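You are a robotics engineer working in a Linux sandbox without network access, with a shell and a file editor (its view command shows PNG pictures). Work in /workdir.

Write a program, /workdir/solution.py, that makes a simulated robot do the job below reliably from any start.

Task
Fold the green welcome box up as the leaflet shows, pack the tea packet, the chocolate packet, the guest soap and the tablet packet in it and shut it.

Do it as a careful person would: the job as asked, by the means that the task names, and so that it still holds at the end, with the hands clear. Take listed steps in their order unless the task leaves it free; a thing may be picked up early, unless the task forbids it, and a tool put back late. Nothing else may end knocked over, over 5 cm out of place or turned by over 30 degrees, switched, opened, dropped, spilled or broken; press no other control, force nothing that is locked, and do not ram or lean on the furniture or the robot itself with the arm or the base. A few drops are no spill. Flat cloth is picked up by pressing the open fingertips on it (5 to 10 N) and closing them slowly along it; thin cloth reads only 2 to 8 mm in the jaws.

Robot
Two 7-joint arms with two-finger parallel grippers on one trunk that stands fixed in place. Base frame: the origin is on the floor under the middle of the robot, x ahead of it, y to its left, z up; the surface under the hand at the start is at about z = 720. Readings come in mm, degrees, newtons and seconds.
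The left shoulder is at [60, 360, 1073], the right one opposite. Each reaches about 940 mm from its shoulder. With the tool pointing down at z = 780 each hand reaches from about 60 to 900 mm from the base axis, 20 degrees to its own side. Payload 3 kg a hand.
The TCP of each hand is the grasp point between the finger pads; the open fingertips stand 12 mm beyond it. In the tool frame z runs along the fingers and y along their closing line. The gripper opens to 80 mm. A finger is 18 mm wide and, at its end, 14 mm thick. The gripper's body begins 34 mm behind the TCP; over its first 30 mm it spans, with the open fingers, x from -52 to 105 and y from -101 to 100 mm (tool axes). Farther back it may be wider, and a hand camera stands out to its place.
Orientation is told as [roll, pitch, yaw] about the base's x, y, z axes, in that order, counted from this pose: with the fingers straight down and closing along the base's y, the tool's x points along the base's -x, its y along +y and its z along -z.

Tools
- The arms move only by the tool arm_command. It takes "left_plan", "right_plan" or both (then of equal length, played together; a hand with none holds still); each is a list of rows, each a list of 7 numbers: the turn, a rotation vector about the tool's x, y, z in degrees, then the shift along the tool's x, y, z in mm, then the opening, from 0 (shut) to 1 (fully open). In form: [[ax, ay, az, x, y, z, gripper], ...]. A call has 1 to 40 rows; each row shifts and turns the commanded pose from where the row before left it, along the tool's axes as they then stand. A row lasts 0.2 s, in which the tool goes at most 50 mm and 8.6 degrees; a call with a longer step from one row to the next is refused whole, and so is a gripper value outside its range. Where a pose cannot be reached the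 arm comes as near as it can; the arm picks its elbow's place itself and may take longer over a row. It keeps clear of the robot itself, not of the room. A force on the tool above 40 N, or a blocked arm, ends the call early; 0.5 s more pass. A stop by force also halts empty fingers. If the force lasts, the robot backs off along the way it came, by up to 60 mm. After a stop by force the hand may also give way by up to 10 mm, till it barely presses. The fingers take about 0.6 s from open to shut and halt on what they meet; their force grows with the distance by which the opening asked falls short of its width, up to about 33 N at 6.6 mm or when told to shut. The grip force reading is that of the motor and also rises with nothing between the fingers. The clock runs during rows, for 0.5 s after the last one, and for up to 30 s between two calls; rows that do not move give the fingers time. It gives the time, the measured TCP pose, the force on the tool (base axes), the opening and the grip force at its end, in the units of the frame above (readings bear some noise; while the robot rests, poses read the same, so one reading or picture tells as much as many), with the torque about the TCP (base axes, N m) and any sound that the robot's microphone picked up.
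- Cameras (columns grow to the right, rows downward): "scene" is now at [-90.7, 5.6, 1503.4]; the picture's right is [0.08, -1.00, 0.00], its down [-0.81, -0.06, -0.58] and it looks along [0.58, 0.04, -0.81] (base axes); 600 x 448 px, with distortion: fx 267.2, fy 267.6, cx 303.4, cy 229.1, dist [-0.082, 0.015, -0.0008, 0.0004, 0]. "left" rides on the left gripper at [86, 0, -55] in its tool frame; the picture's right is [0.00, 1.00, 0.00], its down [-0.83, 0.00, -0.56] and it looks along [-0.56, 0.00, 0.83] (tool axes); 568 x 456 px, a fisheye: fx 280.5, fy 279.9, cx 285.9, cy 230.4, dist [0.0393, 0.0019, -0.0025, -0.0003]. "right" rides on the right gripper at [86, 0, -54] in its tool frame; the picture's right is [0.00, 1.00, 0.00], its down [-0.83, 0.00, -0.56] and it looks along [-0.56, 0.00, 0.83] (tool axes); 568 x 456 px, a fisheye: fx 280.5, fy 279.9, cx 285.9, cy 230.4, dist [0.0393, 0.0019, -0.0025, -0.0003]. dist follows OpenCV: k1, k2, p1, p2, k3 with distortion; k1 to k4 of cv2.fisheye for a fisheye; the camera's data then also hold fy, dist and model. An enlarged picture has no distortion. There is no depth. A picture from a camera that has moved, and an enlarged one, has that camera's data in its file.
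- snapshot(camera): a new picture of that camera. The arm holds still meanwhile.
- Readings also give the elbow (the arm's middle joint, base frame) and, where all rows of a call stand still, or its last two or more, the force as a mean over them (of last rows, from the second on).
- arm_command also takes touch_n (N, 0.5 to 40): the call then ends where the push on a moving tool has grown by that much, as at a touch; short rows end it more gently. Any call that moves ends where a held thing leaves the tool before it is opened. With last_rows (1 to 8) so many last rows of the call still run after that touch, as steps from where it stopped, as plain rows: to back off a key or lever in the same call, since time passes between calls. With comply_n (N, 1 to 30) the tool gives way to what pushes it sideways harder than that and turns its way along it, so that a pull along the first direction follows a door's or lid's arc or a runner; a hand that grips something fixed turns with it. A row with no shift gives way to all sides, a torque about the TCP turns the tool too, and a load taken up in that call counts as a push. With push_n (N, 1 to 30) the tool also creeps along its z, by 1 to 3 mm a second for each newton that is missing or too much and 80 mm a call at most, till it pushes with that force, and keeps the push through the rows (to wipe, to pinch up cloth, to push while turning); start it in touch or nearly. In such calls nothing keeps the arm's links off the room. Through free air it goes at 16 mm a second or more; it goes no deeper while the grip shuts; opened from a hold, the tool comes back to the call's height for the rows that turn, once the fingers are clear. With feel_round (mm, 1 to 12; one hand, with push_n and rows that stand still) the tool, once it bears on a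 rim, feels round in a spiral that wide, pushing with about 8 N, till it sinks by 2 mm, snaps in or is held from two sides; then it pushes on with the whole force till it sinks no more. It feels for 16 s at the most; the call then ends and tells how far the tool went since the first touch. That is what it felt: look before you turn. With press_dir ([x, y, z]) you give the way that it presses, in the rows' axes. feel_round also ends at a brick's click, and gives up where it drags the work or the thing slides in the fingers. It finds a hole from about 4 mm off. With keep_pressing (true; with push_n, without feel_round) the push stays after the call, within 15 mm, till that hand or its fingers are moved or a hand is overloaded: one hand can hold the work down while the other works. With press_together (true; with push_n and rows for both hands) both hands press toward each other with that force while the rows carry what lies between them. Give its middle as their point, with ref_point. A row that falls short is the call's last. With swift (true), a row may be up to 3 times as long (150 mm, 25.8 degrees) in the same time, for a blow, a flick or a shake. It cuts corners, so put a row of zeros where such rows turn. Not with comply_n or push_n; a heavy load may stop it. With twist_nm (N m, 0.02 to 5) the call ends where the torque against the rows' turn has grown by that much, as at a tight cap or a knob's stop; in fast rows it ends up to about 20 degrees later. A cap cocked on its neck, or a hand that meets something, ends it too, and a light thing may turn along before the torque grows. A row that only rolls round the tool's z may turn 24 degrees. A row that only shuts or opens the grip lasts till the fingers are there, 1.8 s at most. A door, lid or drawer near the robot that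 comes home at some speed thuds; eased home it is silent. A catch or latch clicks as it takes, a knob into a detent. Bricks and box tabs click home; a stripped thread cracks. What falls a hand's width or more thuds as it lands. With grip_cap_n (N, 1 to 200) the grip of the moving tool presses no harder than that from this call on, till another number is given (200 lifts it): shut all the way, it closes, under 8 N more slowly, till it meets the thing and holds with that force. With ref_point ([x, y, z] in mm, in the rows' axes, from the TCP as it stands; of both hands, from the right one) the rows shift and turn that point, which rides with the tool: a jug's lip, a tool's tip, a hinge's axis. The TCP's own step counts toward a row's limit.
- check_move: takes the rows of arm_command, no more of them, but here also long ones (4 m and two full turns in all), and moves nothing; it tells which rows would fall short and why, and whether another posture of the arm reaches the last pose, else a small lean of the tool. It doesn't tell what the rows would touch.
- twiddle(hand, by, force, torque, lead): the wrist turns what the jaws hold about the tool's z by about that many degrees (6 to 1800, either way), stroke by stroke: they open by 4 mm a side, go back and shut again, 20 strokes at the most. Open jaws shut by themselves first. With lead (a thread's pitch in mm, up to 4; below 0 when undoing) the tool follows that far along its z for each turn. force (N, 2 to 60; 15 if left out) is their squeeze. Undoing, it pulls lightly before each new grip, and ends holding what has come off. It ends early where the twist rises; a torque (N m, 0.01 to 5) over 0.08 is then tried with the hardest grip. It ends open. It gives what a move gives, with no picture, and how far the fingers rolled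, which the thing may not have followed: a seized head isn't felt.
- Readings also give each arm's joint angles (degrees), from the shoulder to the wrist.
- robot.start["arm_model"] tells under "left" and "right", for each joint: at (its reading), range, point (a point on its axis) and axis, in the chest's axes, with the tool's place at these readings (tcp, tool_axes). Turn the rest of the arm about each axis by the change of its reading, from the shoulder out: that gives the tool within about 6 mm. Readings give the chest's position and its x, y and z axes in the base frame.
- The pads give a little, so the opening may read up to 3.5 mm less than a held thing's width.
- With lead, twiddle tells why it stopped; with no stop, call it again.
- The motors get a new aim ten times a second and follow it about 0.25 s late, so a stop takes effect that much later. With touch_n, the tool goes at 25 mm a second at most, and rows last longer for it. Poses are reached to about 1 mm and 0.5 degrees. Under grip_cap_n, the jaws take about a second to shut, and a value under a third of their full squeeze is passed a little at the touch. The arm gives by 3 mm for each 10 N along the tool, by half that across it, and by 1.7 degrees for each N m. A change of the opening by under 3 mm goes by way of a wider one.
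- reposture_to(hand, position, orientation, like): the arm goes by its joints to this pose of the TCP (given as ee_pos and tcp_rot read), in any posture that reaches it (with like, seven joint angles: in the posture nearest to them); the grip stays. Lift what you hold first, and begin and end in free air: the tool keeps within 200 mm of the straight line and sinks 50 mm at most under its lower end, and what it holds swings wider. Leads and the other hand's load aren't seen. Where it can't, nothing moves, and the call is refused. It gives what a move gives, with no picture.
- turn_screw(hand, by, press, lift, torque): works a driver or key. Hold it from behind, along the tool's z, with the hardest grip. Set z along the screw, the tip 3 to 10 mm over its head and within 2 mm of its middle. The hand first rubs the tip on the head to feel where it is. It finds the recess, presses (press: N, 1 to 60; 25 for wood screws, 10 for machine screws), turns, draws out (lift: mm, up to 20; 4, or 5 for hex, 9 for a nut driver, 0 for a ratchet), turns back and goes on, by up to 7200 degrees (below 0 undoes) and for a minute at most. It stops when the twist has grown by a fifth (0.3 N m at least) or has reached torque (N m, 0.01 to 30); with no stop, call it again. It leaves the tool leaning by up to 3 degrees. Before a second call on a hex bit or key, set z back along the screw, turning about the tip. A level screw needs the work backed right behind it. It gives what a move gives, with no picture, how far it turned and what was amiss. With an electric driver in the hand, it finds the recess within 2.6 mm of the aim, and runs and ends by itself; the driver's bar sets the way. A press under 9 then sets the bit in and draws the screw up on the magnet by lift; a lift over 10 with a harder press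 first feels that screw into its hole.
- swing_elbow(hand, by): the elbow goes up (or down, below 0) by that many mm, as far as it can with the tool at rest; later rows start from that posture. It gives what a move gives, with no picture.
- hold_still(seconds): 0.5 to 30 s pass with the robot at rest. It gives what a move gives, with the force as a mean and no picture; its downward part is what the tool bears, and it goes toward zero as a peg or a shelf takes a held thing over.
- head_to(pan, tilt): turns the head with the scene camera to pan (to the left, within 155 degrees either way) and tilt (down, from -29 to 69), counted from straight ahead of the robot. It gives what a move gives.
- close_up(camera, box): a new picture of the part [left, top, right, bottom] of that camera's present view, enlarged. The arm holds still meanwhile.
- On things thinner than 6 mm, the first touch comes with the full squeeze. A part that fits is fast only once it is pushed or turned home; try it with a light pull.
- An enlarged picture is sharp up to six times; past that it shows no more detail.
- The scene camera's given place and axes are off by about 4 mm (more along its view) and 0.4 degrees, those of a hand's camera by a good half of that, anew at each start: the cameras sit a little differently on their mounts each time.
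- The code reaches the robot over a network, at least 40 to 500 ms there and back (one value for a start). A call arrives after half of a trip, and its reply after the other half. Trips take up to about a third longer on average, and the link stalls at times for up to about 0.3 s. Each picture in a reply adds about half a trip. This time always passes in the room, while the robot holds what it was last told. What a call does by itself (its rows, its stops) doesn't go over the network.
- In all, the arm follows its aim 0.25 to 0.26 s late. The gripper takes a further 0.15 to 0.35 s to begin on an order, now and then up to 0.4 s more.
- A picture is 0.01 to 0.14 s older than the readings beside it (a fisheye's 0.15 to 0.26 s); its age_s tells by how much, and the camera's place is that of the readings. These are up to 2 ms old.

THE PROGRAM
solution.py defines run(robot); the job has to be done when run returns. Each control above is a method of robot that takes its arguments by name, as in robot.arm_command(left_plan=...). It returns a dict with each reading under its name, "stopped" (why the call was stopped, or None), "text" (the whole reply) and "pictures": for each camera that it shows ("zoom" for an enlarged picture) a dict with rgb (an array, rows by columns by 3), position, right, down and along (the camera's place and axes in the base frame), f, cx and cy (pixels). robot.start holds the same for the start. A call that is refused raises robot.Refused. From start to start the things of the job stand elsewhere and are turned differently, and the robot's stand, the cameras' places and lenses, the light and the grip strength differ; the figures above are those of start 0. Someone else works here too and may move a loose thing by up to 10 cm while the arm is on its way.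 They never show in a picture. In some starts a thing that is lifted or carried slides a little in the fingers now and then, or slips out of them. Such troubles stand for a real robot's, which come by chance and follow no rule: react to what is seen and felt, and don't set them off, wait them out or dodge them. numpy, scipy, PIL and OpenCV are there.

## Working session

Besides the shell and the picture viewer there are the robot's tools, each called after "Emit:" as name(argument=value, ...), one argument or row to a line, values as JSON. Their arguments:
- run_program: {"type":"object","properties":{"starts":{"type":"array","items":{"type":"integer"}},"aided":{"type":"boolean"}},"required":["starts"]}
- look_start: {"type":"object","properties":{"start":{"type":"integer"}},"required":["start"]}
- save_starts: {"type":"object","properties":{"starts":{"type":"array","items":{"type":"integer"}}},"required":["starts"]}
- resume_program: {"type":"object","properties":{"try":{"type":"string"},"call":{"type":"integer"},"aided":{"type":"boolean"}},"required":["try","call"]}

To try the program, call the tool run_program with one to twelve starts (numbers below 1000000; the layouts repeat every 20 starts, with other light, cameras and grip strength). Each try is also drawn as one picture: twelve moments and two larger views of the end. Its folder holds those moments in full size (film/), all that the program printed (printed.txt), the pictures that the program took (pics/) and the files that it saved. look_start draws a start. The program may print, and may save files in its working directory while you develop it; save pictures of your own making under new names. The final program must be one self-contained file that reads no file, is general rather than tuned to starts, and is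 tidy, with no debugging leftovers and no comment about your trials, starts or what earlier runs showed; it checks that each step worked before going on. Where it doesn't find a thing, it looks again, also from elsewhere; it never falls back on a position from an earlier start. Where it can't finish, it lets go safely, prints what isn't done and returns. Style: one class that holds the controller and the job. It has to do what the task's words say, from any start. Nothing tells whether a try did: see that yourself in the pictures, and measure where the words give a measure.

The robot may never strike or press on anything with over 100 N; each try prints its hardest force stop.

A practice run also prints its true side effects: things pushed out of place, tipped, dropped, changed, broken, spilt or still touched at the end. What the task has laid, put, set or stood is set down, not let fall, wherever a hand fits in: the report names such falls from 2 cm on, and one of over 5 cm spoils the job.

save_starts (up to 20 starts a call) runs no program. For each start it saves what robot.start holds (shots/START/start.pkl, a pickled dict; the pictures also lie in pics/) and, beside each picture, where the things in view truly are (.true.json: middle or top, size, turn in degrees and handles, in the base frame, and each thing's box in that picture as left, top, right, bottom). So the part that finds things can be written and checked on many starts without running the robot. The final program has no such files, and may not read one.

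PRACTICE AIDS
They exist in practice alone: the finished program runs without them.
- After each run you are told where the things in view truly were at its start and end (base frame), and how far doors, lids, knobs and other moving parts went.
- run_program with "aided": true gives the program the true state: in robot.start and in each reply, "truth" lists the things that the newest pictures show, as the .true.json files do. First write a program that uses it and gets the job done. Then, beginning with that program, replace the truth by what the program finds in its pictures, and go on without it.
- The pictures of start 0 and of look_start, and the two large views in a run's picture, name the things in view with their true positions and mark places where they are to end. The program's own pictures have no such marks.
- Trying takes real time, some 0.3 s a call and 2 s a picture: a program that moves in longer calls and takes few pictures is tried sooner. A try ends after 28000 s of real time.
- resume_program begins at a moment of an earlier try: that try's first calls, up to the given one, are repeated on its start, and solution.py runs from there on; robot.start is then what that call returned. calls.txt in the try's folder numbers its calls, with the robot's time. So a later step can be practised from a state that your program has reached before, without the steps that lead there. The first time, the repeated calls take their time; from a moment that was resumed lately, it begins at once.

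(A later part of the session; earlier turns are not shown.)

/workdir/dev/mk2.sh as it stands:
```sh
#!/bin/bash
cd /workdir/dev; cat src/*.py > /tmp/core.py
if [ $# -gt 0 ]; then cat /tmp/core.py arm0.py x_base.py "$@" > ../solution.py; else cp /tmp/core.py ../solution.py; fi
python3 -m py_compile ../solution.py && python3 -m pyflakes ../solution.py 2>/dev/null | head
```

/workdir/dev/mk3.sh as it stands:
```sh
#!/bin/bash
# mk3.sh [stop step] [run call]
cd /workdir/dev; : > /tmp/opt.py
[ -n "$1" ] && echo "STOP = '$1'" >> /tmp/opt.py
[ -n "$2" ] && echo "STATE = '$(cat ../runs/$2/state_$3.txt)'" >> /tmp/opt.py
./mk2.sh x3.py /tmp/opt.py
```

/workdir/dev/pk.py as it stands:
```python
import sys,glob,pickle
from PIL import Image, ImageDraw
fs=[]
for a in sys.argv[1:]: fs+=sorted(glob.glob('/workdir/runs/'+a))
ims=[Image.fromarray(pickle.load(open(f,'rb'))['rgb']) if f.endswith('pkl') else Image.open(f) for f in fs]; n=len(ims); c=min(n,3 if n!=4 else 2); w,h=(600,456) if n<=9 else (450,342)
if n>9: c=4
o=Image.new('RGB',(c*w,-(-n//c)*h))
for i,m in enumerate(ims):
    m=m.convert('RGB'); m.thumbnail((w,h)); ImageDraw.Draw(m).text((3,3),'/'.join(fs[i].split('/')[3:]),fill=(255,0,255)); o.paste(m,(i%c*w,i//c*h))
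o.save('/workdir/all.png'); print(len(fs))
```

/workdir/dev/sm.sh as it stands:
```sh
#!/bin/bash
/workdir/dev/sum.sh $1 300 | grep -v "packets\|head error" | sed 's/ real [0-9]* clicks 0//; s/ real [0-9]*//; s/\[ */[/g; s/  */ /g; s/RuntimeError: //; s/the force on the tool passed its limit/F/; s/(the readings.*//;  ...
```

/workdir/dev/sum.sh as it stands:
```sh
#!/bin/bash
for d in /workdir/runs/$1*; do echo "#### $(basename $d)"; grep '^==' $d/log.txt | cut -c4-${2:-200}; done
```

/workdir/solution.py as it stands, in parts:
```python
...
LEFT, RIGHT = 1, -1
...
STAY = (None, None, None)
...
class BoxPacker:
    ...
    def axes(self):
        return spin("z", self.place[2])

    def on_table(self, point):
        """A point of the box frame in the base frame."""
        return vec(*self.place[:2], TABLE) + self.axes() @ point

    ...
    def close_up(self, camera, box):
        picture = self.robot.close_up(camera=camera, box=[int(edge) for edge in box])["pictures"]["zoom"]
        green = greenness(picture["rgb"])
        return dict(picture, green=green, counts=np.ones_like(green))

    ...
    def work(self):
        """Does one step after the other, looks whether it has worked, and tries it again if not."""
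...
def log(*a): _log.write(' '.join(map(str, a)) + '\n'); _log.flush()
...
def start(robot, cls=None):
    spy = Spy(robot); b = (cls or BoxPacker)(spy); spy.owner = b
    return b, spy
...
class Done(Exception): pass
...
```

Emit:
run_program(
  starts=[21,23,25,27],
  aided=true,
)

```text
start 21: the program ran to its end; ended at 420 s after 175 calls; force stops 0; side effects: none; picture: runs/087_start21/film.png
truly, at the start (base frame, mm): green welcome box middle [361.0, 70.0, 721.0], turned -114.0 degrees; tea packet middle [567.0, 378.0, 731.0], turned 121.0 degrees; green welcome box inside top [364.0, 68.0, 723.0], turned -114.0 degrees; chocolate packet middle [639.0, 247.0, 728.0], turned 138.0 degrees; guest soap middle [503.0, -205.0, 729.0], turned 59.0 degrees; tablet packet middle [530.0, -331.0, 729.0], turned -112.0 degrees; green welcome box left inner wall middle [439.0, 246.0, 721.0], turned to 0.0 degrees (shut 90.0, open 0.0); green welcome box left wall top middle [426.0, 217.0, 721.0], turned to 0.0 degrees (shut 90.0, open 0.0); green welcome box left outer wall middle [413.0, 187.0, 721.0], turned to -0.0 degrees (shut 90.0, open 0.0); green welcome box right lid wing middle [473.0, -99.0, 721.0], turned to 0.0 degrees (shut 90.0, open 0.0); green welcome box left back ear middle [487.0, 145.0, 721.0], turned to 0.0 degrees (shut 90.0, open 0.0); welcome box leaflet middle [769.0, -225.0, 853.0], turned -104.0 degrees; green welcome box left front ear middle [332.0, 214.0, 721.0], turned to -0.0 degrees (shut 90.0, open 0.0); green welcome box tuck flap middle [590.0, -32.0, 721.0], turned to -0.0 degrees (shut 90.0, open 0.0); green welcome box lid middle [516.0, 1.0, 721.0], turned to -0.0 degrees (shut 90.0, open 0.0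); green welcome box right back ear middle [389.0, -74.0, 721.0], turned to 0.0 degrees (shut 90.0, open 0.0)
truly, at the end (base frame, mm): green welcome box middle [366.0, 4.0, 722.0], turned -91.0 degrees; tea packet middle [567.0, 378.0, 731.0], turned 121.0 degrees; green welcome box inside top [370.0, 4.0, 723.0], turned -91.0 degrees; chocolate packet middle [675.0, 335.0, 728.0], turned 179.0 degrees; guest soap middle [434.0, -336.0, 729.0], turned 0.0 degrees; tablet packet middle [530.0, -331.0, 729.0], turned -112.0 degrees; green welcome box right lid wing middle [523.0, -108.0, 762.0], turned to 1.2 degrees (shut 90.0, open 0.0); green welcome box left lid wing middle [529.0, 109.0, 762.0], turned to 0.0 degrees (shut 90.0, open 0.0); green welcome box left inner wall middle [371.0, 197.0, 723.0], turned to -0.0 degrees (shut 90.0, open 0.0); green welcome box right inner wall middle [361.0, -189.0, 722.0], turned to 0.3 degrees (shut 90.0, open 0.0); green welcome box left wall top middle [370.0, 165.0, 722.0], turned to 0.1 degrees (shut 90.0, open 0.0); green welcome box left back ear middle [453.0, 122.0, 725.0], turned to 0.0 degrees (shut 90.0, open 0.0); green welcome box right back ear middle [447.0, -118.0, 726.0], turned to 1.2 degrees (shut 90.0, open 0.0); green welcome box right wall top middle [362.0, -156.0, 722.0], turned to -0.3 degrees (shut 90.0, open 0.0); green welcome box left outer wall middle [369.0, 132.0, 722.0], turned to 0.5 degrees (shut 90.0, open 0.0); green welcome box left front ear middle [305.0, 126.0, 749.0], turned to 0.2 degrees (shut 90.0, open 0.0)
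truly, parts that move: green welcome box left inner wall turns from 90 (shut) to 0 (open) degrees: 0 at the start, 0 to 0 on the way, -0 at the end; green welcome box left wall top turns from 90 (shut) to 0 (open) degrees: 0 at the start, 0 to 0.1 on the way, 0.1 at the end; green welcome box left outer wall turns from 90 (shut) to 0 (open) degrees: -0 at the start, -0 to 0.9 on the way, 0.5 at the end; green welcome box right lid wing turns from 90 (shut) to 0 (open) degrees: 0 at the start, 0 to 1.4 on the way, 1.2 at the end; green welcome box left back ear turns from 90 (shut) to 0 (open) degrees: 0 at the start, 0 to 0 on the way, 0 at the end; green welcome box left front ear turns from 90 (shut) to 0 (open) degrees: -0 at the start, -0 to 0.9 on the way, 0.2 at the end; green welcome box tuck flap turns from 90 (shut) to 0 (open) degrees: -0 at the start, -0 to 5.3 on the way, 1.2 at the end; green welcome box lid turns from 90 (shut) to 0 (open) degrees: -0 at the start, -0 to 65.1 on the way, 26.8 at the end

start 23: the program ran to its end; ended at 584 s after 231 calls; force stops 1, the hardest at 40 N; side effects: none; picture: runs/087_start23/film.png
truly, at the start (base frame, mm): green welcome box middle [447.0, 24.0, 721.0], turned -6.0 degrees; tea packet middle [718.0, 220.0, 731.0], turned 105.0 degrees; green welcome box inside top [448.0, 28.0, 723.0], turned -6.0 degrees; chocolate packet middle [698.0, 352.0, 728.0], turned 2.0 degrees; guest soap middle [469.0, -322.0, 729.0], turned 5.0 degrees; tablet packet middle [592.0, -278.0, 729.0], turned 77.0 degrees; green welcome box right lid wing middle [573.0, 183.0, 721.0], turned to 0.0 degrees (shut 90.0, open 0.0); green welcome box right back ear middle [575.0, 96.0, 721.0],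 turned to 0.0 degrees (shut 90.0, open 0.0); green welcome box lid middle [465.0, 194.0, 721.0], turned to -0.0 degrees (shut 90.0, open 0.0); green welcome box tuck flap middle [474.0, 274.0, 721.0], turned to -0.0 degrees (shut 90.0, open 0.0); green welcome box back wall middle [456.0, 110.0, 721.0], turned to -0.0 degrees (shut 90.0, open 0.0); green welcome box right front ear middle [558.0, -73.0, 721.0], turned to -0.0 degrees (shut 90.0, open 0.0); green welcome box front wall middle [438.0, -61.0, 721.0], turned to 0.0 degrees (shut 90.0, open 0.0); green welcome box right outer wall middle [575.0, 11.0, 721.0], turned to -0.0 degrees (shut 90.0, open 0.0); green welcome box right wall top middle [607.0, 7.0, 721.0], turned to 0.0 degrees (shut 90.0, open 0.0); green welcome box right inner wall middle [640.0, 4.0, 721.0], turned to 0.0 degrees (shut 90.0, open 0.0)
truly, at the end (base frame, mm): green welcome box middle [408.0, 0.0, 729.0], turned -90.0 degrees; tea packet middle [604.0, 369.0, 731.0], turned -179.0 degrees; green welcome box inside top [413.0, 0.0, 730.0], turned -90.0 degrees; chocolate packet middle [698.0, 352.0, 728.0], turned 2.0 degrees; guest soap middle [469.0, -322.0, 729.0], turned 5.0 degrees; tablet packet middle [594.0, -334.0, 729.0], turned 1.0 degrees; green welcome box left inner wall middle [410.0, 193.0, 730.0], turned to 0.0 degrees (shut 90.0, open 0.0); green welcome box right inner wall middle [407.0, -193.0, 729.0], turned to 0.3 degrees (shut 90.0, open 0.0); green welcome box left wall top middle [409.0, 161.0, 729.0], turned to 0.1 degrees (shut 90.0, open 0.0); green welcome box right wall top middle [408.0, -161.0, 729.0], turned to -0.4 degrees (shut 90.0, open 0.0); green welcome box left front ear middle [349.0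, 120.0, 764.0], turned to 0.0 degrees (shut 90.0, open 0.0); green welcome box right front ear middle [348.0, -120.0, 764.0], turned to 0.5 degrees (shut 90.0, open 0.0); green welcome box left outer wall middle [409.0, 128.0, 729.0], turned to 0.4 degrees (shut 90.0, open 0.0); green welcome box right outer wall middle [408.0, -128.0, 729.0], turned to 0.1 degrees (shut 90.0, open 0.0); green welcome box right back ear middle [492.0, -120.0, 722.0], turned to 1.3 degrees (shut 90.0, open 0.0); green welcome box left back ear middle [493.0, 119.0, 722.0], turned to 0.1 degrees (shut 90.0, open 0.0)
truly, parts that move: green welcome box right lid wing turns from 90 (shut) to 0 (open) degrees: 0 at the start, 0 to 0.1 on the way, 0.1 at the end; green welcome box right back ear turns from 90 (shut) to 0 (open) degrees: 0 at the start, 0 to 1.4 on the way, 1.3 at the end; green welcome box lid turns from 90 (shut) to 0 (open) degrees: -0 at the start, -0 to 40.3 on the way, 19.5 at the end; green welcome box tuck flap turns from 90 (shut) to 0 (open) degrees: -0 at the start, -0 to 5.4 on the way, 1.1 at the end; green welcome box back wall turns from 90 (shut) to 0 (open) degrees: -0 at the start, -0.1 to 9.8 on the way, 7.4 at the end; green welcome box right front ear turns from 90 (shut) to 0 (open) degrees: -0 at the start, -0 to 0.9 on the way, 0.5 at the end; green welcome box front wall turns from 90 (shut) to 0 (open) degrees: 0 at the start, 0 to 128.4 on the way, 73.6 at the end; green welcome box right outer wall turns from 90 (shut) to 0 (open) degrees: -0 at the start, -0.3 to 2.3 on the way, 0.1 at the end

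start 25: the program ran to its end; ended at 496 s after 183 calls; force stops 0; side effects: none; picture: runs/087_start25/film.png
truly, at the start (base frame, mm): green welcome box middle [442.0, 71.0, 721.0], turned -75.0 degrees; tea packet middle [597.0, 321.0, 731.0], turned -56.0 degrees; green welcome box inside top [446.0, 72.0, 723.0], turned -75.0 degrees; chocolate packet middle [723.0, 310.0, 728.0], turned 63.0 degrees; guest soap middle [610.0, -280.0, 729.0], turned 101.0 degrees; tablet packet middle [581.0, -175.0, 729.0], turned 103.0 degrees; welcome box leaflet middle [859.0, -75.0, 853.0], turned -101.0 degrees; green welcome box left back ear middle [493.0, 208.0, 721.0], turned to 0.0 degrees (shut 90.0, open 0.0); green welcome box left wall top middle [400.0, 226.0, 721.0], turned to 0.0 degrees (shut 90.0, open 0.0); green welcome box left outer wall middle [409.0, 194.0, 721.0], turned to -0.0 degrees (shut 90.0, open 0.0); green welcome box left inner wall middle [392.0, 257.0, 721.0], turned to 0.0 degrees (shut 90.0, open 0.0); green welcome box left lid wing middle [579.0, 220.0, 721.0], turned to 0.0 degrees (shut 90.0, open 0.0); green welcome box right lid wing middle [636.0, 10.0, 721.0], turned to 0.0 degrees (shut 90.0, open 0.0); green welcome box right inner wall middle [492.0, -116.0, 721.0], turned to 0.0 degrees (shut 90.0, open 0.0); green welcome box back wall middle [525.0, 93.0, 721.0], turned to -0.0 degrees (shut 90.0, open 0.0); green welcome box right back ear middle [555.0, -23.0, 721.0], turned to 0.0 degrees (shut 90.0, open 0.0)
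truly, at the end (base frame, mm): green welcome box middle [408.0, 1.0, 722.0], turned -90.0 degrees; tea packet middle [597.0, 321.0, 731.0], turned -56.0 degrees; green welcome box inside top [412.0, 1.0, 723.0], turned -90.0 degrees; chocolate packet middle [723.0, 310.0, 728.0], turned 63.0 degrees; guest soap middle [595.0, -335.0, 729.0], turned 1.0 degrees; tablet packet middle [503.0, -335.0, 729.0], turned 0.0 degrees; green welcome box left inner wall middle [407.0, 195.0, 722.0], turned to -0.0 degrees (shut 90.0, open 0.0); green welcome box right inner wall middle [410.0, -192.0, 722.0], turned to 0.2 degrees (shut 90.0, open 0.0); green welcome box left wall top middle [407.0, 162.0, 722.0], turned to 0.1 degrees (shut 90.0, open 0.0); green welcome box left lid wing middle [568.0, 111.0, 761.0], turned to 0.2 degrees (shut 90.0, open 0.0); green welcome box right wall top middle [410.0, -159.0, 722.0], turned to -0.2 degrees (shut 90.0, open 0.0); green welcome box right lid wing middle [570.0, -106.0, 761.0], turned to 0.6 degrees (shut 90.0, open 0.0); green welcome box left back ear middle [492.0, 122.0, 725.0], turned to 0.3 degrees (shut 90.0, open 0.0); green welcome box right back ear middle [494.0, -118.0, 726.0], turned to 1.2 degrees (shut 90.0, open 0.0); green welcome box left outer wall middle [407.0, 129.0, 722.0], turned to 0.5 degrees (shut 90.0, open 0.0); green welcome box left front ear middle [344.0, 121.0, 749.0], turned to 0.0 degrees (shut 90.0, open 0.0)
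truly, parts that move: green welcome box left back ear turns from 90 (shut) to 0 (open) degrees: 0 at the start, 0 to 0.3 on the way, 0.3 at the end; green welcome box left wall top turns from 90 (shut) to 0 (open) degrees: 0 at the start, 0 to 0.1 on the way, 0.1 at the end; green welcome box left outer wall turns from 90 (shut) to 0 (open) degrees: -0 at the start, -0 to 0.9 on the way, 0.5 at the end; green welcome box left inner wall turns from 90 (shut) to 0 (open) degrees: 0 at the start, 0 to 0 on the way, -0 at the end; green welcome box left lid wing turns from 90 (shut) to 0 (open) degrees: 0 at the start, 0 to 0.3 on the way, 0.2 at the end; green welcome box right lid wing turns from 90 (shut) to 0 (open) degrees: 0 at the start, 0 to 0.7 on the way, 0.6 at the end; green welcome box right inner wall turns from 90 (shut) to 0 (open) degrees: 0 at the start, 0 to 1.9 on the way, 0.2 at the end; green welcome box back wall turns from 90 (shut) to 0 (open) degrees: -0 at the start, -0 to 22.3 on the way, 7.6 at the end

start 27: the program ran to its end; ended at 555 s after 223 calls; force stops 0; side effects: none; picture: runs/087_start27/film.png
truly, at the start (base frame, mm): green welcome box middle [641.0, 92.0, 721.0], turned 92.0 degrees; tea packet middle [540.0, 380.0, 731.0], turned 142.0 degrees; green welcome box inside top [637.0, 92.0, 723.0], turned 92.0 degrees; chocolate packet middle [645.0, 400.0, 728.0], turned -111.0 degrees; guest soap middle [526.0, -193.0, 729.0], turned -166.0 degrees; tablet packet middle [615.0, -268.0, 729.0], turned -122.0 degrees; green welcome box left back ear middle [560.0, -30.0, 721.0], turned to 0.0 degrees (shut 90.0, open 0.0); green welcome box right inner wall middle [634.0, 285.0, 721.0],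 turned to 0.0 degrees (shut 90.0, open 0.0); green welcome box left inner wall middle [647.0, -101.0, 721.0], turned to 0.0 degrees (shut 90.0, open 0.0); green welcome box left wall top middle [646.0, -69.0, 721.0], turned to 0.0 degrees (shut 90.0, open 0.0); green welcome box right wall top middle [636.0, 253.0, 721.0], turned to 0.0 degrees (shut 90.0, open 0.0); green welcome box left lid wing middle [473.0, -22.0, 721.0], turned to 0.0 degrees (shut 90.0, open 0.0); green welcome box left outer wall middle [645.0, -36.0, 721.0], turned to -0.0 degrees (shut 90.0, open 0.0); green welcome box right outer wall middle [637.0, 220.0, 721.0], turned to -0.0 degrees (shut 90.0, open 0.0); green welcome box right back ear middle [552.0, 209.0, 721.0], turned to 0.0 degrees (shut 90.0, open 0.0); green welcome box right front ear middle [721.0, 215.0, 721.0], turned to -0.0 degrees (shut 90.0, open 0.0)
truly, at the end (base frame, mm): green welcome box middle [409.0, 1.0, 722.0], turned -90.0 degrees; tea packet middle [533.0, 406.0, 731.0], turned -179.0 degrees; green welcome box inside top [413.0, 1.0, 723.0], turned -90.0 degrees; chocolate packet middle [645.0, 400.0, 728.0], turned -111.0 degrees; guest soap middle [523.0, -335.0, 729.0], turned -179.0 degrees; tablet packet middle [612.0, -335.0, 729.0], turned 178.0 degrees; green welcome box left inner wall middle [408.0, 194.0, 723.0], turned to -0.0 degrees (shut 90.0, open 0.0); green welcome box right inner wall middle [410.0, -192.0, 722.0], turned to 0.2 degrees (shut 90.0, open 0.0); green welcome box left wall top middle [408.0, 162.0, 722.0], turned to 0.1 degrees (shut 90.0, open 0.0); green welcome box left lid wing middle [569.0, 111.0, 761.0], turned to 0.0 degrees (shut 90.0, open 0.0); green welcome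 box right wall top middle [410.0, -160.0, 722.0], turned to -0.2 degrees (shut 90.0, open 0.0); green welcome box right lid wing middle [570.0, -106.0, 762.0], turned to 0.8 degrees (shut 90.0, open 0.0); green welcome box left back ear middle [493.0, 122.0, 725.0], turned to 0.1 degrees (shut 90.0, open 0.0); green welcome box right back ear middle [494.0, -118.0, 726.0], turned to 1.2 degrees (shut 90.0, open 0.0); green welcome box left outer wall middle [408.0, 129.0, 722.0], turned to 0.5 degrees (shut 90.0, open 0.0); green welcome box left front ear middle [344.0, 121.0, 749.0], turned to 0.0 degrees (shut 90.0, open 0.0)
truly, parts that move: green welcome box left back ear turns from 90 (shut) to 0 (open) degrees: 0 at the start, 0 to 0.2 on the way, 0.1 at the end; green welcome box right inner wall turns from 90 (shut) to 0 (open) degrees: 0 at the start, 0 to 1.8 on the way, 0.2 at the end; green welcome box left inner wall turns from 90 (shut) to 0 (open) degrees: 0 at the start, 0 to 0 on the way, -0 at the end; green welcome box left wall top turns from 90 (shut) to 0 (open) degrees: 0 at the start, 0 to 0.1 on the way, 0.1 at the end; green welcome box right wall top turns from 90 (shut) to 0 (open) degrees: 0 at the start, -0.6 to 4.4 on the way, -0.2 at the end; green welcome box left lid wing turns from 90 (shut) to 0 (open) degrees: 0 at the start, 0 to 0 on the way, 0 at the end; green welcome box left outer wall turns from 90 (shut) to 0 (open) degrees: -0 at the start, -0 to 0.9 on the way, 0.5 at the end; green welcome box right outer wall turns from 90 (shut) to 0 (open) degrees: -0 at the start, -0.6 to 2.3 on the way, 0 at the end
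```

```bash
cd /workdir/dev; ./sm.sh 087 | grep "####\|back\|TROU"; for r in 21 23 25 27; do echo "# $r"; grep "fold_back l\|lift_edge l" ../runs/087_start$r/log.txt | head -14 | sed 's/\[ */[/g; s/  */ /g' | cut -c1-130; done
```

```text
#### 087_start21
fold the back wall #107 t239 | see [372.6 2.9 -1.5] err [7.6 0.9 -0.5] front 82/?, lid 20/?
fold the back wall #133 t311 | TROUBLE the arm cannot get there
fold the back wall #154 t365 | TROUBLE the arm cannot get there
PRINT Not done: fold the back wall, fold the left ears, fold the right ears, raise the left wall
#### 087_start23
lift the front edge #94 t223 | TROUBLE stopped in row 2 (right hand): F at 40 N 
fold the back wall #141 t329 | see [417.3 2.7 -0.2] err [2.3 -0.3 -0.2] 
fold the back wall #167 t406 | see [417.5 3.6 -0. ] err [2.5 -0.4 -0. ] 
fold the back wall #193 t479 | see [424.6 4.6 0.1] err [8.6 -0.4 0.1] front 82/?, lid 21/?
PRINT Not done: fold the back wall, fold the left ears, fold the right ears, raise the left wall
#### 087_start25
fold the back wall #115 t300 | see [414.8 0.3 0.5] err [6.8 0.3 0.5] front 81/?, lid 22/?
fold the back wall #141 t372 | TROUBLE the arm cannot get there
fold the back wall #162 t436 | TROUBLE the arm cannot get there
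PRINT Not done: fold the back wall, fold the left ears, fold the right ears, raise the left wall
#### 087_start27
fold the back wall #154 t367 | see [417.5 0.3 -0.2] err [8.5 0.3 -0.2] front 79/?, lid 20/?
fold the back wall #180 t432 | TROUBLE the arm cannot get there
fold the back wall #202 t500 | TROUBLE the arm cannot get there
PRINT Not done: fold the back wall, fold the left ears, fold the right ears, raise the left wall
# 21
118 t271.1 fold_back.lift_edge l[289.9 -9.6 2.5] F[-0. -0. -1.] g60.0 frwa:75 B(365,2,-2,t0)
119 t272.7 fold_back.lift_edge l[287.6 -9. 2.8] F[2. 1. 0.] g60.0 frwa:75 B(365,2,-2,t0)
120 t274.9 fold_back.lift_edge l[285.4 -12.1 17.6] F[1. 0. -0.] g60.0 frwa:75 li:4 B(365,2,-2,t0)
121 t276.1 fold_back.lift_edge l[286.1 -10. 18. ] F[4. 2. 0.] g59.8 frwa:75 li:5 B(364,2,-1,t0)
122 t282.1 fold_back l[222.8 -86.4 142.8] F[4. 2. 0.] g59.8 bawa:11 frwa:75 li:39 riwato:4 tufl:5 B(364,0,-1,t8)
123 t289.9 fold_back l[-102.6 -4.9 106.3] F[-0. 0. 0.] g60.2 bawa:6 frwa:75 B(364,2,-1,t0)
125 t299.0 fold_back l[148.5 -57.4 184.5] F[0. -0. -1.] g60.2 bawa:6 frwa:75 li:19 B(364,2,-1,t0)
126 t300.0 fold_back l[148.5 -57. 234. ] F[1. 0. -1.] g60.2 bawa:6 frwa:75 li:19 B(364,2,-1,t0)
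140 t336.6 fold_back l[288. -10.8 42.2] F[0. -0. 0.] g60.2 frwa:75 li:19 B(365,2,-1,t0)
141 t337.6 fold_back l[286.3 -11.2 43.2] F[1. -1. 0.] g60.2 frwa:75 li:19 B(365,2,-1,t0)
143 t346.2 fold_back l[173.5 -87.4 173.1] F[1. -1. -1.] g60.2 bawa:22 frwa:75 li:46 B(365,2,-1,t6)
144 t349.4 fold_back l[77.3 -42.2 197.4] F[-0. 0. 0.] g60.2 left hand out of reach, approached as far as the arm can: row 13 (row 
161 t391.1 fold_back l[280.1 -10.6 54. ] F[-0. 0. -0.] g60.2 frwa:75 li:23 B(365,3,-1,t0)
162 t392.1 fold_back l[281.8 -10.6 53.8] F[0. -0. -1.] g60.2 frwa:75 li:23 B(365,3,-1,t0)
# 23
152 t363.6 fold_back.lift_edge l[291. -8.3 2.3] F[-0. -1. 0.] g60.1 B(415,2,0,t0)
153 t365.3 fold_back.lift_edge l[286.4 -7.6 3.3] F[3. -1. -1.] g60.0 B(415,2,0,t0)
154 t367.6 fold_back.lift_edge l[283.3 -12.5 17.9] F[-0. 0. 0.] g60.3 B(415,2,0,t0)
155 t368.9 fold_back.lift_edge l[283.9 -9. 18.1] F[3. 2. -0.] g60.1 B(414,2,0,t0)
156 t375.0 fold_back l[219.6 -88. 142.3] F[1. 0. 0.] g60.3 frwa:73 B(415,2,0,t0)
157 t382.9 fold_back l[-102.7 -6.8 108.2] F[-0. -1. -0.] g60.3 frwa:73 B(415,2,0,t0)
159 t392.4 fold_back l[148.3 -57.7 184.4] F[1. -0. -0.] g60.3 frwa:73 B(415,2,0,t0)
160 t393.5 fold_back l[148.7 -57.5 233.9] F[-0. 0. -0.] g60.3 frwa:73 B(415,2,0,t0)
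178 t435.6 fold_back.lift_edge l[290.5 -8.2 2.5] F[-0. -1. -1.] g60.3 B(415,2,0,t0)
179 t437.3 fold_back.lift_edge l[286.2 -7.9 2.9] F[3. 1. 2.] g59.8 frwa:73 B(415,2,0,t0)
180 t439.7 fold_back.lift_edge l[283.1 -10.9 18. ] F[-0. 0. -1.] g60.2 frwa:73 B(415,3,0,t0)
181 t441.0 fold_back.lift_edge l[283.7 -8.3 18.2] F[4. 2. -0.] g60.4 frwa:73 B(414,3,0,t0)
182 t447.2 fold_back l[218.1 -88.5 141.6] F[-0. -0. -0.] g60.1 frwa:73 B(415,3,0,t0)
183 t455.0 fold_back l[-102.9 -5.6 107.5] F[-0. 0. 2.] g60.1 frwa:73 B(415,3,0,t0)
# 25
126 t326.5 fold_back.lift_edge l[290.2 -9.1 2.3] F[0. -0. 0.] g59.9 B(407,-1,0,t0)
127 t328.3 fold_back.lift_edge l[287. -8.5 2.4] F[3. -0. -0.] g59.9 B(407,-1,0,t0)
128 t330.7 fold_back.lift_edge l[284.7 -11.8 17.9] F[2. 0. -1.] g59.9 li:4 B(407,-1,0,t0)
129 t332.1 fold_back.lift_edge l[285.6 -10.3 18.2] F[4. 2. 0.] g59.9 li:5 B(406,-1,0,t0)
130 t338.4 fold_back l[220.7 -87.2 142.4] F[2. 2. 2.] g59.7 bawa:10 frwa:75 li:41 riwato:4 tufl:5 B(406,-2,0,t8)
131 t346.5 fold_back l[-104.4 -5.2 106. ] F[-0. -0. -0.] g59.9 bawa:6 frwa:75 B(407,-1,0,t0)
133 t356.0 fold_back l[145.4 -57.7 184.3] F[1. -0. -1.] g59.9 bawa:6 frwa:75 li:20 B(407,-1,0,t0)
134 t357.2 fold_back l[146.4 -56.3 234.1] F[0. -0. 1.] g59.9 bawa:6 frwa:75 li:20 B(407,-1,0,t0)
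148 t403.4 fold_back l[282.1 -11.4 46.9] F[0. 2. 1.] g59.9 li:20 B(407,0,0,t0)
149 t404.6 fold_back l[283.7 -11.2 47.5] F[-0. -1. 0.] g59.9 li:20 B(407,0,0,t0)
151 t413.7 fold_back l[169. -86.8 173.5] F[1. 0. -1.] g59.9 bawa:21 frwa:75 li:49 B(407,-1,0,t6)
152 t417.9 fold_back l[74. -42.6 195.4] F[1. 0. 1.] g59.9 left hand out of reach, approached as far as the arm can: row 13 (row 13
169 t464.0 fold_back l[277.7 -11.8 60. ] F[1. 0. 0.] g59.9 li:25 B(408,0,1,t0)
170 t465.2 fold_back l[278.8 -10.9 60.9] F[1. -0. 0.] g59.9 li:25 B(408,0,1,t0)
# 27
165 t390.8 fold_back.lift_edge l[290.2 -7.9 2.1] F[-0. 1. 1.] g60.1 frwa:73 B(408,-1,0,t0)
166 t392.4 fold_back.lift_edge l[286.1 -7.8 2. ] F[2. 1. -1.] g59.7 frwa:73 B(408,-1,0,t0)
167 t394.6 fold_back.lift_edge l[283.7 -10.6 18.2] F[2. -1. -0.] g60.0 frwa:73 li:4 B(408,-1,0,t0)
168 t395.9 fold_back.lift_edge l[284.9 -9.2 17.7] F[5. 1. 1.] g60.6 frwa:73 li:5 B(407,-1,0,t0)
169 t401.9 fold_back l[221.4 -87.5 142.2] F[3. 2. 2.] g60.6 bawa:10 frwa:73 li:40 riwato:4 tufl:5 B(407,-2,0,t8)
170 t409.7 fold_back l[-102.7 -4.7 107.3] F[-1. -0. -0.] g60.0 bawa:7 frwa:73 B(407,-1,0,t0)
172 t418.9 fold_back l[147. -57.8 184.8] F[0. -0. 0.] g60.0 bawa:7 frwa:73 li:19 B(408,-1,0,t0)
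173 t419.9 fold_back l[146.3 -58. 236.8] F[0. -1. -1.] g60.0 bawa:7 frwa:73 li:19 B(408,-1,0,t0)
187 t459.7 fold_back l[285.3 -11.6 42.3] F[-1. -0. -0.] g60.0 li:19 B(408,-1,0,t0)
188 t460.7 fold_back l[286. -10.5 43.2] F[-0. 0. 0.] g60.0 li:19 B(408,-1,0,t0)
190 t469.3 fold_back l[174.7 -87.8 172.9] F[0. 0. -1.] g60.2 bawa:22 frwa:73 li:45 B(408,-1,0,t5)
191 t477.0 fold_back l[-116.6 -3.2 62. ] F[1. -0. 1.] g60.2 bawa:7 frwa:73 B(408,-1,0,t0)
193 t485.6 fold_back l[54.3 -24.9 198.6] F[0. 0. -0.] g60.2 left hand out of reach, approached as far as the arm can: row 12 (row 
209 t526.7 fold_back l[280.2 -11.8 55.1] F[0. 0. 0.] g60.2 frwa:73 li:24 B(409,0,0,t0)
```

```bash
cd /workdir/dev; cat > x4.py <<'E'
class Dev2(Dev):
    def move(s, side, path, **o):
        if len(path) in (27, 28) and o.get('step') == 15 and side == LEFT and not getattr(s, 'did', 0):
            s.did = 1
            for i in range(0, len(path), 3):
                super().move(side, path[i:i + 3] + [STAY] * 4, **o)
                p, R, _ = path[i:i + 3][-1]
                log('    aim', s.axes().T @ (p + 12 * R[:, 2] - s.on_table(np.zeros(3))), s.reading['left_force'], {k: t['centre'] for k, t in s.robot.truth.items() if k in ('tuck flap', 'lid') and t['k'] == s.robot.k})
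                if i % 6 == 0: s.close_up('left', (130, 150, 440, 400))
            raise Done()
        return super().move(side, path, **o)
def run(robot):
    global T0; T0 = time.time()
    b, spy = start(robot, Dev2)
    try: b.work()
    except Done: pass
E
./mk3.sh '' 087_start25 115; cat x4.py >> ../solution.py
```

```text
(no output)
```

Emit:
resume_program(
  try="087_start25",
  call=115,
  aided=true,
)

```text
start 25: the program ran to its end; ended at 355 s after 29 calls; force stops 0; side effects: wb box flap is still touched; wb box right inner is still touched; picture: runs/088_start25/film.png
truly, at the start (base frame, mm): green welcome box middle [442.0, 71.0, 721.0], turned -75.0 degrees; tea packet middle [597.0, 321.0, 731.0], turned -56.0 degrees; green welcome box inside top [446.0, 72.0, 723.0], turned -75.0 degrees; chocolate packet middle [723.0, 310.0, 728.0], turned 63.0 degrees; guest soap middle [610.0, -280.0, 729.0], turned 101.0 degrees; tablet packet middle [581.0, -175.0, 729.0], turned 103.0 degrees; welcome box leaflet middle [859.0, -75.0, 853.0], turned -101.0 degrees; green welcome box left back ear middle [493.0, 208.0, 721.0], turned to 0.0 degrees (shut 90.0, open 0.0); green welcome box left wall top middle [400.0, 226.0, 721.0], turned to 0.0 degrees (shut 90.0, open 0.0); green welcome box left outer wall middle [409.0, 194.0, 721.0], turned to -0.0 degrees (shut 90.0, open 0.0); green welcome box left inner wall middle [392.0, 257.0, 721.0], turned to 0.0 degrees (shut 90.0, open 0.0); green welcome box left lid wing middle [579.0, 220.0, 721.0], turned to 0.0 degrees (shut 90.0, open 0.0); green welcome box right lid wing middle [636.0, 10.0, 721.0], turned to 0.0 degrees (shut 90.0, open 0.0); green welcome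 box right inner wall middle [492.0, -116.0, 721.0], turned to 0.0 degrees (shut 90.0, open 0.0); green welcome box back wall middle [525.0, 93.0, 721.0], turned to -0.0 degrees (shut 90.0, open 0.0); green welcome box right back ear middle [555.0, -23.0, 721.0], turned to 0.0 degrees (shut 90.0, open 0.0)
truly, at the end (base frame, mm): green welcome box middle [406.0, -2.0, 741.0], turned -90.0 degrees; tea packet middle [597.0, 321.0, 731.0], turned -56.0 degrees; green welcome box inside top [410.0, -2.0, 743.0], turned -90.0 degrees; chocolate packet middle [723.0, 310.0, 728.0], turned 63.0 degrees; guest soap middle [595.0, -335.0, 729.0], turned 1.0 degrees; tablet packet middle [503.0, -335.0, 729.0], turned 0.0 degrees; green welcome box right inner wall middle [408.0, -194.0, 721.0], turned to 1.7 degrees (shut 90.0, open 0.0); green welcome box right wall top middle [408.0, -161.0, 721.0], turned to 4.2 degrees (shut 90.0, open 0.0); green welcome box right outer wall middle [407.0, -129.0, 725.0], turned to 2.3 degrees (shut 90.0, open 0.0); green welcome box tuck flap middle [605.0, -17.0, 856.0], turned to 5.0 degrees (shut 90.0, open 0.0); green welcome box right front ear middle [343.0, -125.0, 751.0], turned to 0.0 degrees (shut 90.0, open 0.0); green welcome box right back ear middle [491.0, -120.0, 729.0], turned to 1.4 degrees (shut 90.0, open 0.0); green welcome box right lid wing middle [557.0, -116.0, 778.0], turned to 0.7 degrees (shut 90.0, open 0.0); green welcome box lid middle [556.0, -8.0, 792.0], turned to 42.0 degrees (shut 90.0, open 0.0); green welcome box front wall middle [342.0, -6.0, 769.0], turned to 74.9 degrees (shut 90.0, open 0.0); green welcome box back wall middle [492.0, -2.0, 746.0], turned to 8.8 degrees (shut 90.0, open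 0.0)
truly, parts that move: green welcome box left back ear turns from 90 (shut) to 0 (open) degrees: 0 at the start, 0 to 0.3 on the way, 0.3 at the end; green welcome box left wall top turns from 90 (shut) to 0 (open) degrees: 0 at the start, 0 to 0 on the way, -0 at the end; green welcome box left outer wall turns from 90 (shut) to 0 (open) degrees: -0 at the start, -0 to 0.4 on the way, 0.4 at the end; green welcome box left inner wall turns from 90 (shut) to 0 (open) degrees: 0 at the start, 0 to 0 on the way, -0 at the end; green welcome box left lid wing turns from 90 (shut) to 0 (open) degrees: 0 at the start, 0 to 0.3 on the way, 0.3 at the end; green welcome box right lid wing turns from 90 (shut) to 0 (open) degrees: 0 at the start, 0 to 0.7 on the way, 0.7 at the end; green welcome box right inner wall turns from 90 (shut) to 0 (open) degrees: 0 at the start, 0 to 1.7 on the way, 1.7 at the end; green welcome box back wall turns from 90 (shut) to 0 (open) degrees: -0 at the start, -0 to 8.8 on the way, 8.8 at the end
```

```bash
cd /workdir/dev; tail -n +14 ../runs/088_start25/log.txt | sed 's/\[ */[/g; s/  */ /g; s/frwa:75//' | cut -c1-150; python3 pk.py '../runs/088_start25/p*_left.pkl'
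```

```text
12 t326.8 fold_back.lift_edge l[289.6 -8.7 2.5] F[-0. -0. 1.] g59.6 B(407,-1,0,t0)
13 t328.6 fold_back.lift_edge l[286.3 -7.7 2.7] F[3. -0. 0.] g59.6 B(407,-1,0,t0)
14 t331.0 fold_back.lift_edge l[283.8 -11.1 18.3] F[2. 1. 0.] g59.5 li:5 B(407,-1,0,t0)
15 t332.4 fold_back.lift_edge l[285.6 -9.3 19.1] F[4. 2. -0.] g60.3 li:5 B(406,0,0,t0)
16 t334.6 fold_back l[284.3 -15. 33.5] F[6. 4. 1.] g60.3 li:3 B(406,0,1,t1)
 aim [283.1 -17.1 33.5] [6.4, 4.0, 0.7] {'lid': [576.0, 1.0, 733.0], 'tuck flap': [656.0, 1.0, 742.0]}
17 close_up left fold_back
18 t337.3 fold_back l[283. -19.3 48.4] F[11. 8. 2.] g60.8 li:7 B(406,-1,1,t2)
 aim [279.6 -23.2 47.5] [11.3, 7.6, 1.8] {'lid': [576.0, 0.0, 740.0], 'tuck flap': [655.0, 0.0, 755.0]}
19 t339.5 fold_back l[279.3 -25.4 63.1] F[12. 7. 3.] g60.2 li:10 tufl:4 B(406,-1,0,t2)
 aim [275.3 -29.3 61.2] [11.8, 6.9, 2.6] {'lid': [574.0, 0.0, 746.0], 'tuck flap': [652.0, 0.0, 769.0]}
20 close_up left fold_back
21 t342.2 fold_back l[273.3 -32.2 76. ] F[10. 6. 2.] g60.4 li:14 tufl:7 B(406,-1,1,t2)
 aim [270.3 -35.4 74.6] [10.2, 6.1, 2.4] {'lid': [573.0, 0.0, 751.0], 'tuck flap': [647.0, -1.0, 782.0]}
22 t344.5 fold_back l[265.8 -43.9 91.5] F[7. 6. 2.] g60.3 li:18 tufl:7 B(406,-1,1,t4)
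 aim [263.8 -46.6 89.9] [7.4, 5.9, 2.5] {'lid': [570.0, -2.0, 763.0], 'tuck flap': [641.0, -4.0, 802.0]}
23 close_up left fold_back
24 t347.1 fold_back l[257. -57.9 106.5] F[7. 5. 4.] g60.3  li:25 riwato:3 tufl:7 B(406,-1,0,t6)
 aim [255.6 -60.4 105.6] [6.6, 4.6, 3.7] {'lid': [568.0, -4.0, 772.0], 'tuck flap': [634.0, -8.0, 818.0]}
25 t349.4 fold_back l[245.7 -74. 119.9] F[5. 3. 3.] g59.8  li:30 riwato:3 tufl:5 B(406,-1,0,t7)
 aim [245.8 -74.4 120. ] [4.7, 2.6, 2.9] {'lid': [564.0, -5.0, 781.0], 'tuck flap': [625.0, -11.0, 833.0]}
26 close_up left fold_back
27 t352.1 fold_back l[233.4 -87. 131. ] F[4. 3. 2.] g59.8 bawa:7  li:38 riwato:4 tufl:5 B(406,-2,0,t8)
 aim [234.2 -86.8 131.3] [4.3, 2.9, 2.0] {'lid': [560.0, -7.0, 788.0], 'tuck flap': [616.0, -15.0, 846.0]}
28 t354.3 fold_back l[220.6 -88.6 141.1] F[3. 2. 1.] g60.0 bawa:9  li:42 riwato:4 tufl:5 B(406,-2,0,t8)
 aim [221.4 -87.2 141.8] [2.7, 2.1, 0.7] {'lid': [556.0, -8.0, 793.0], 'tuck flap': [605.0, -17.0, 856.0]}
29 close_up left fold_back
5
```

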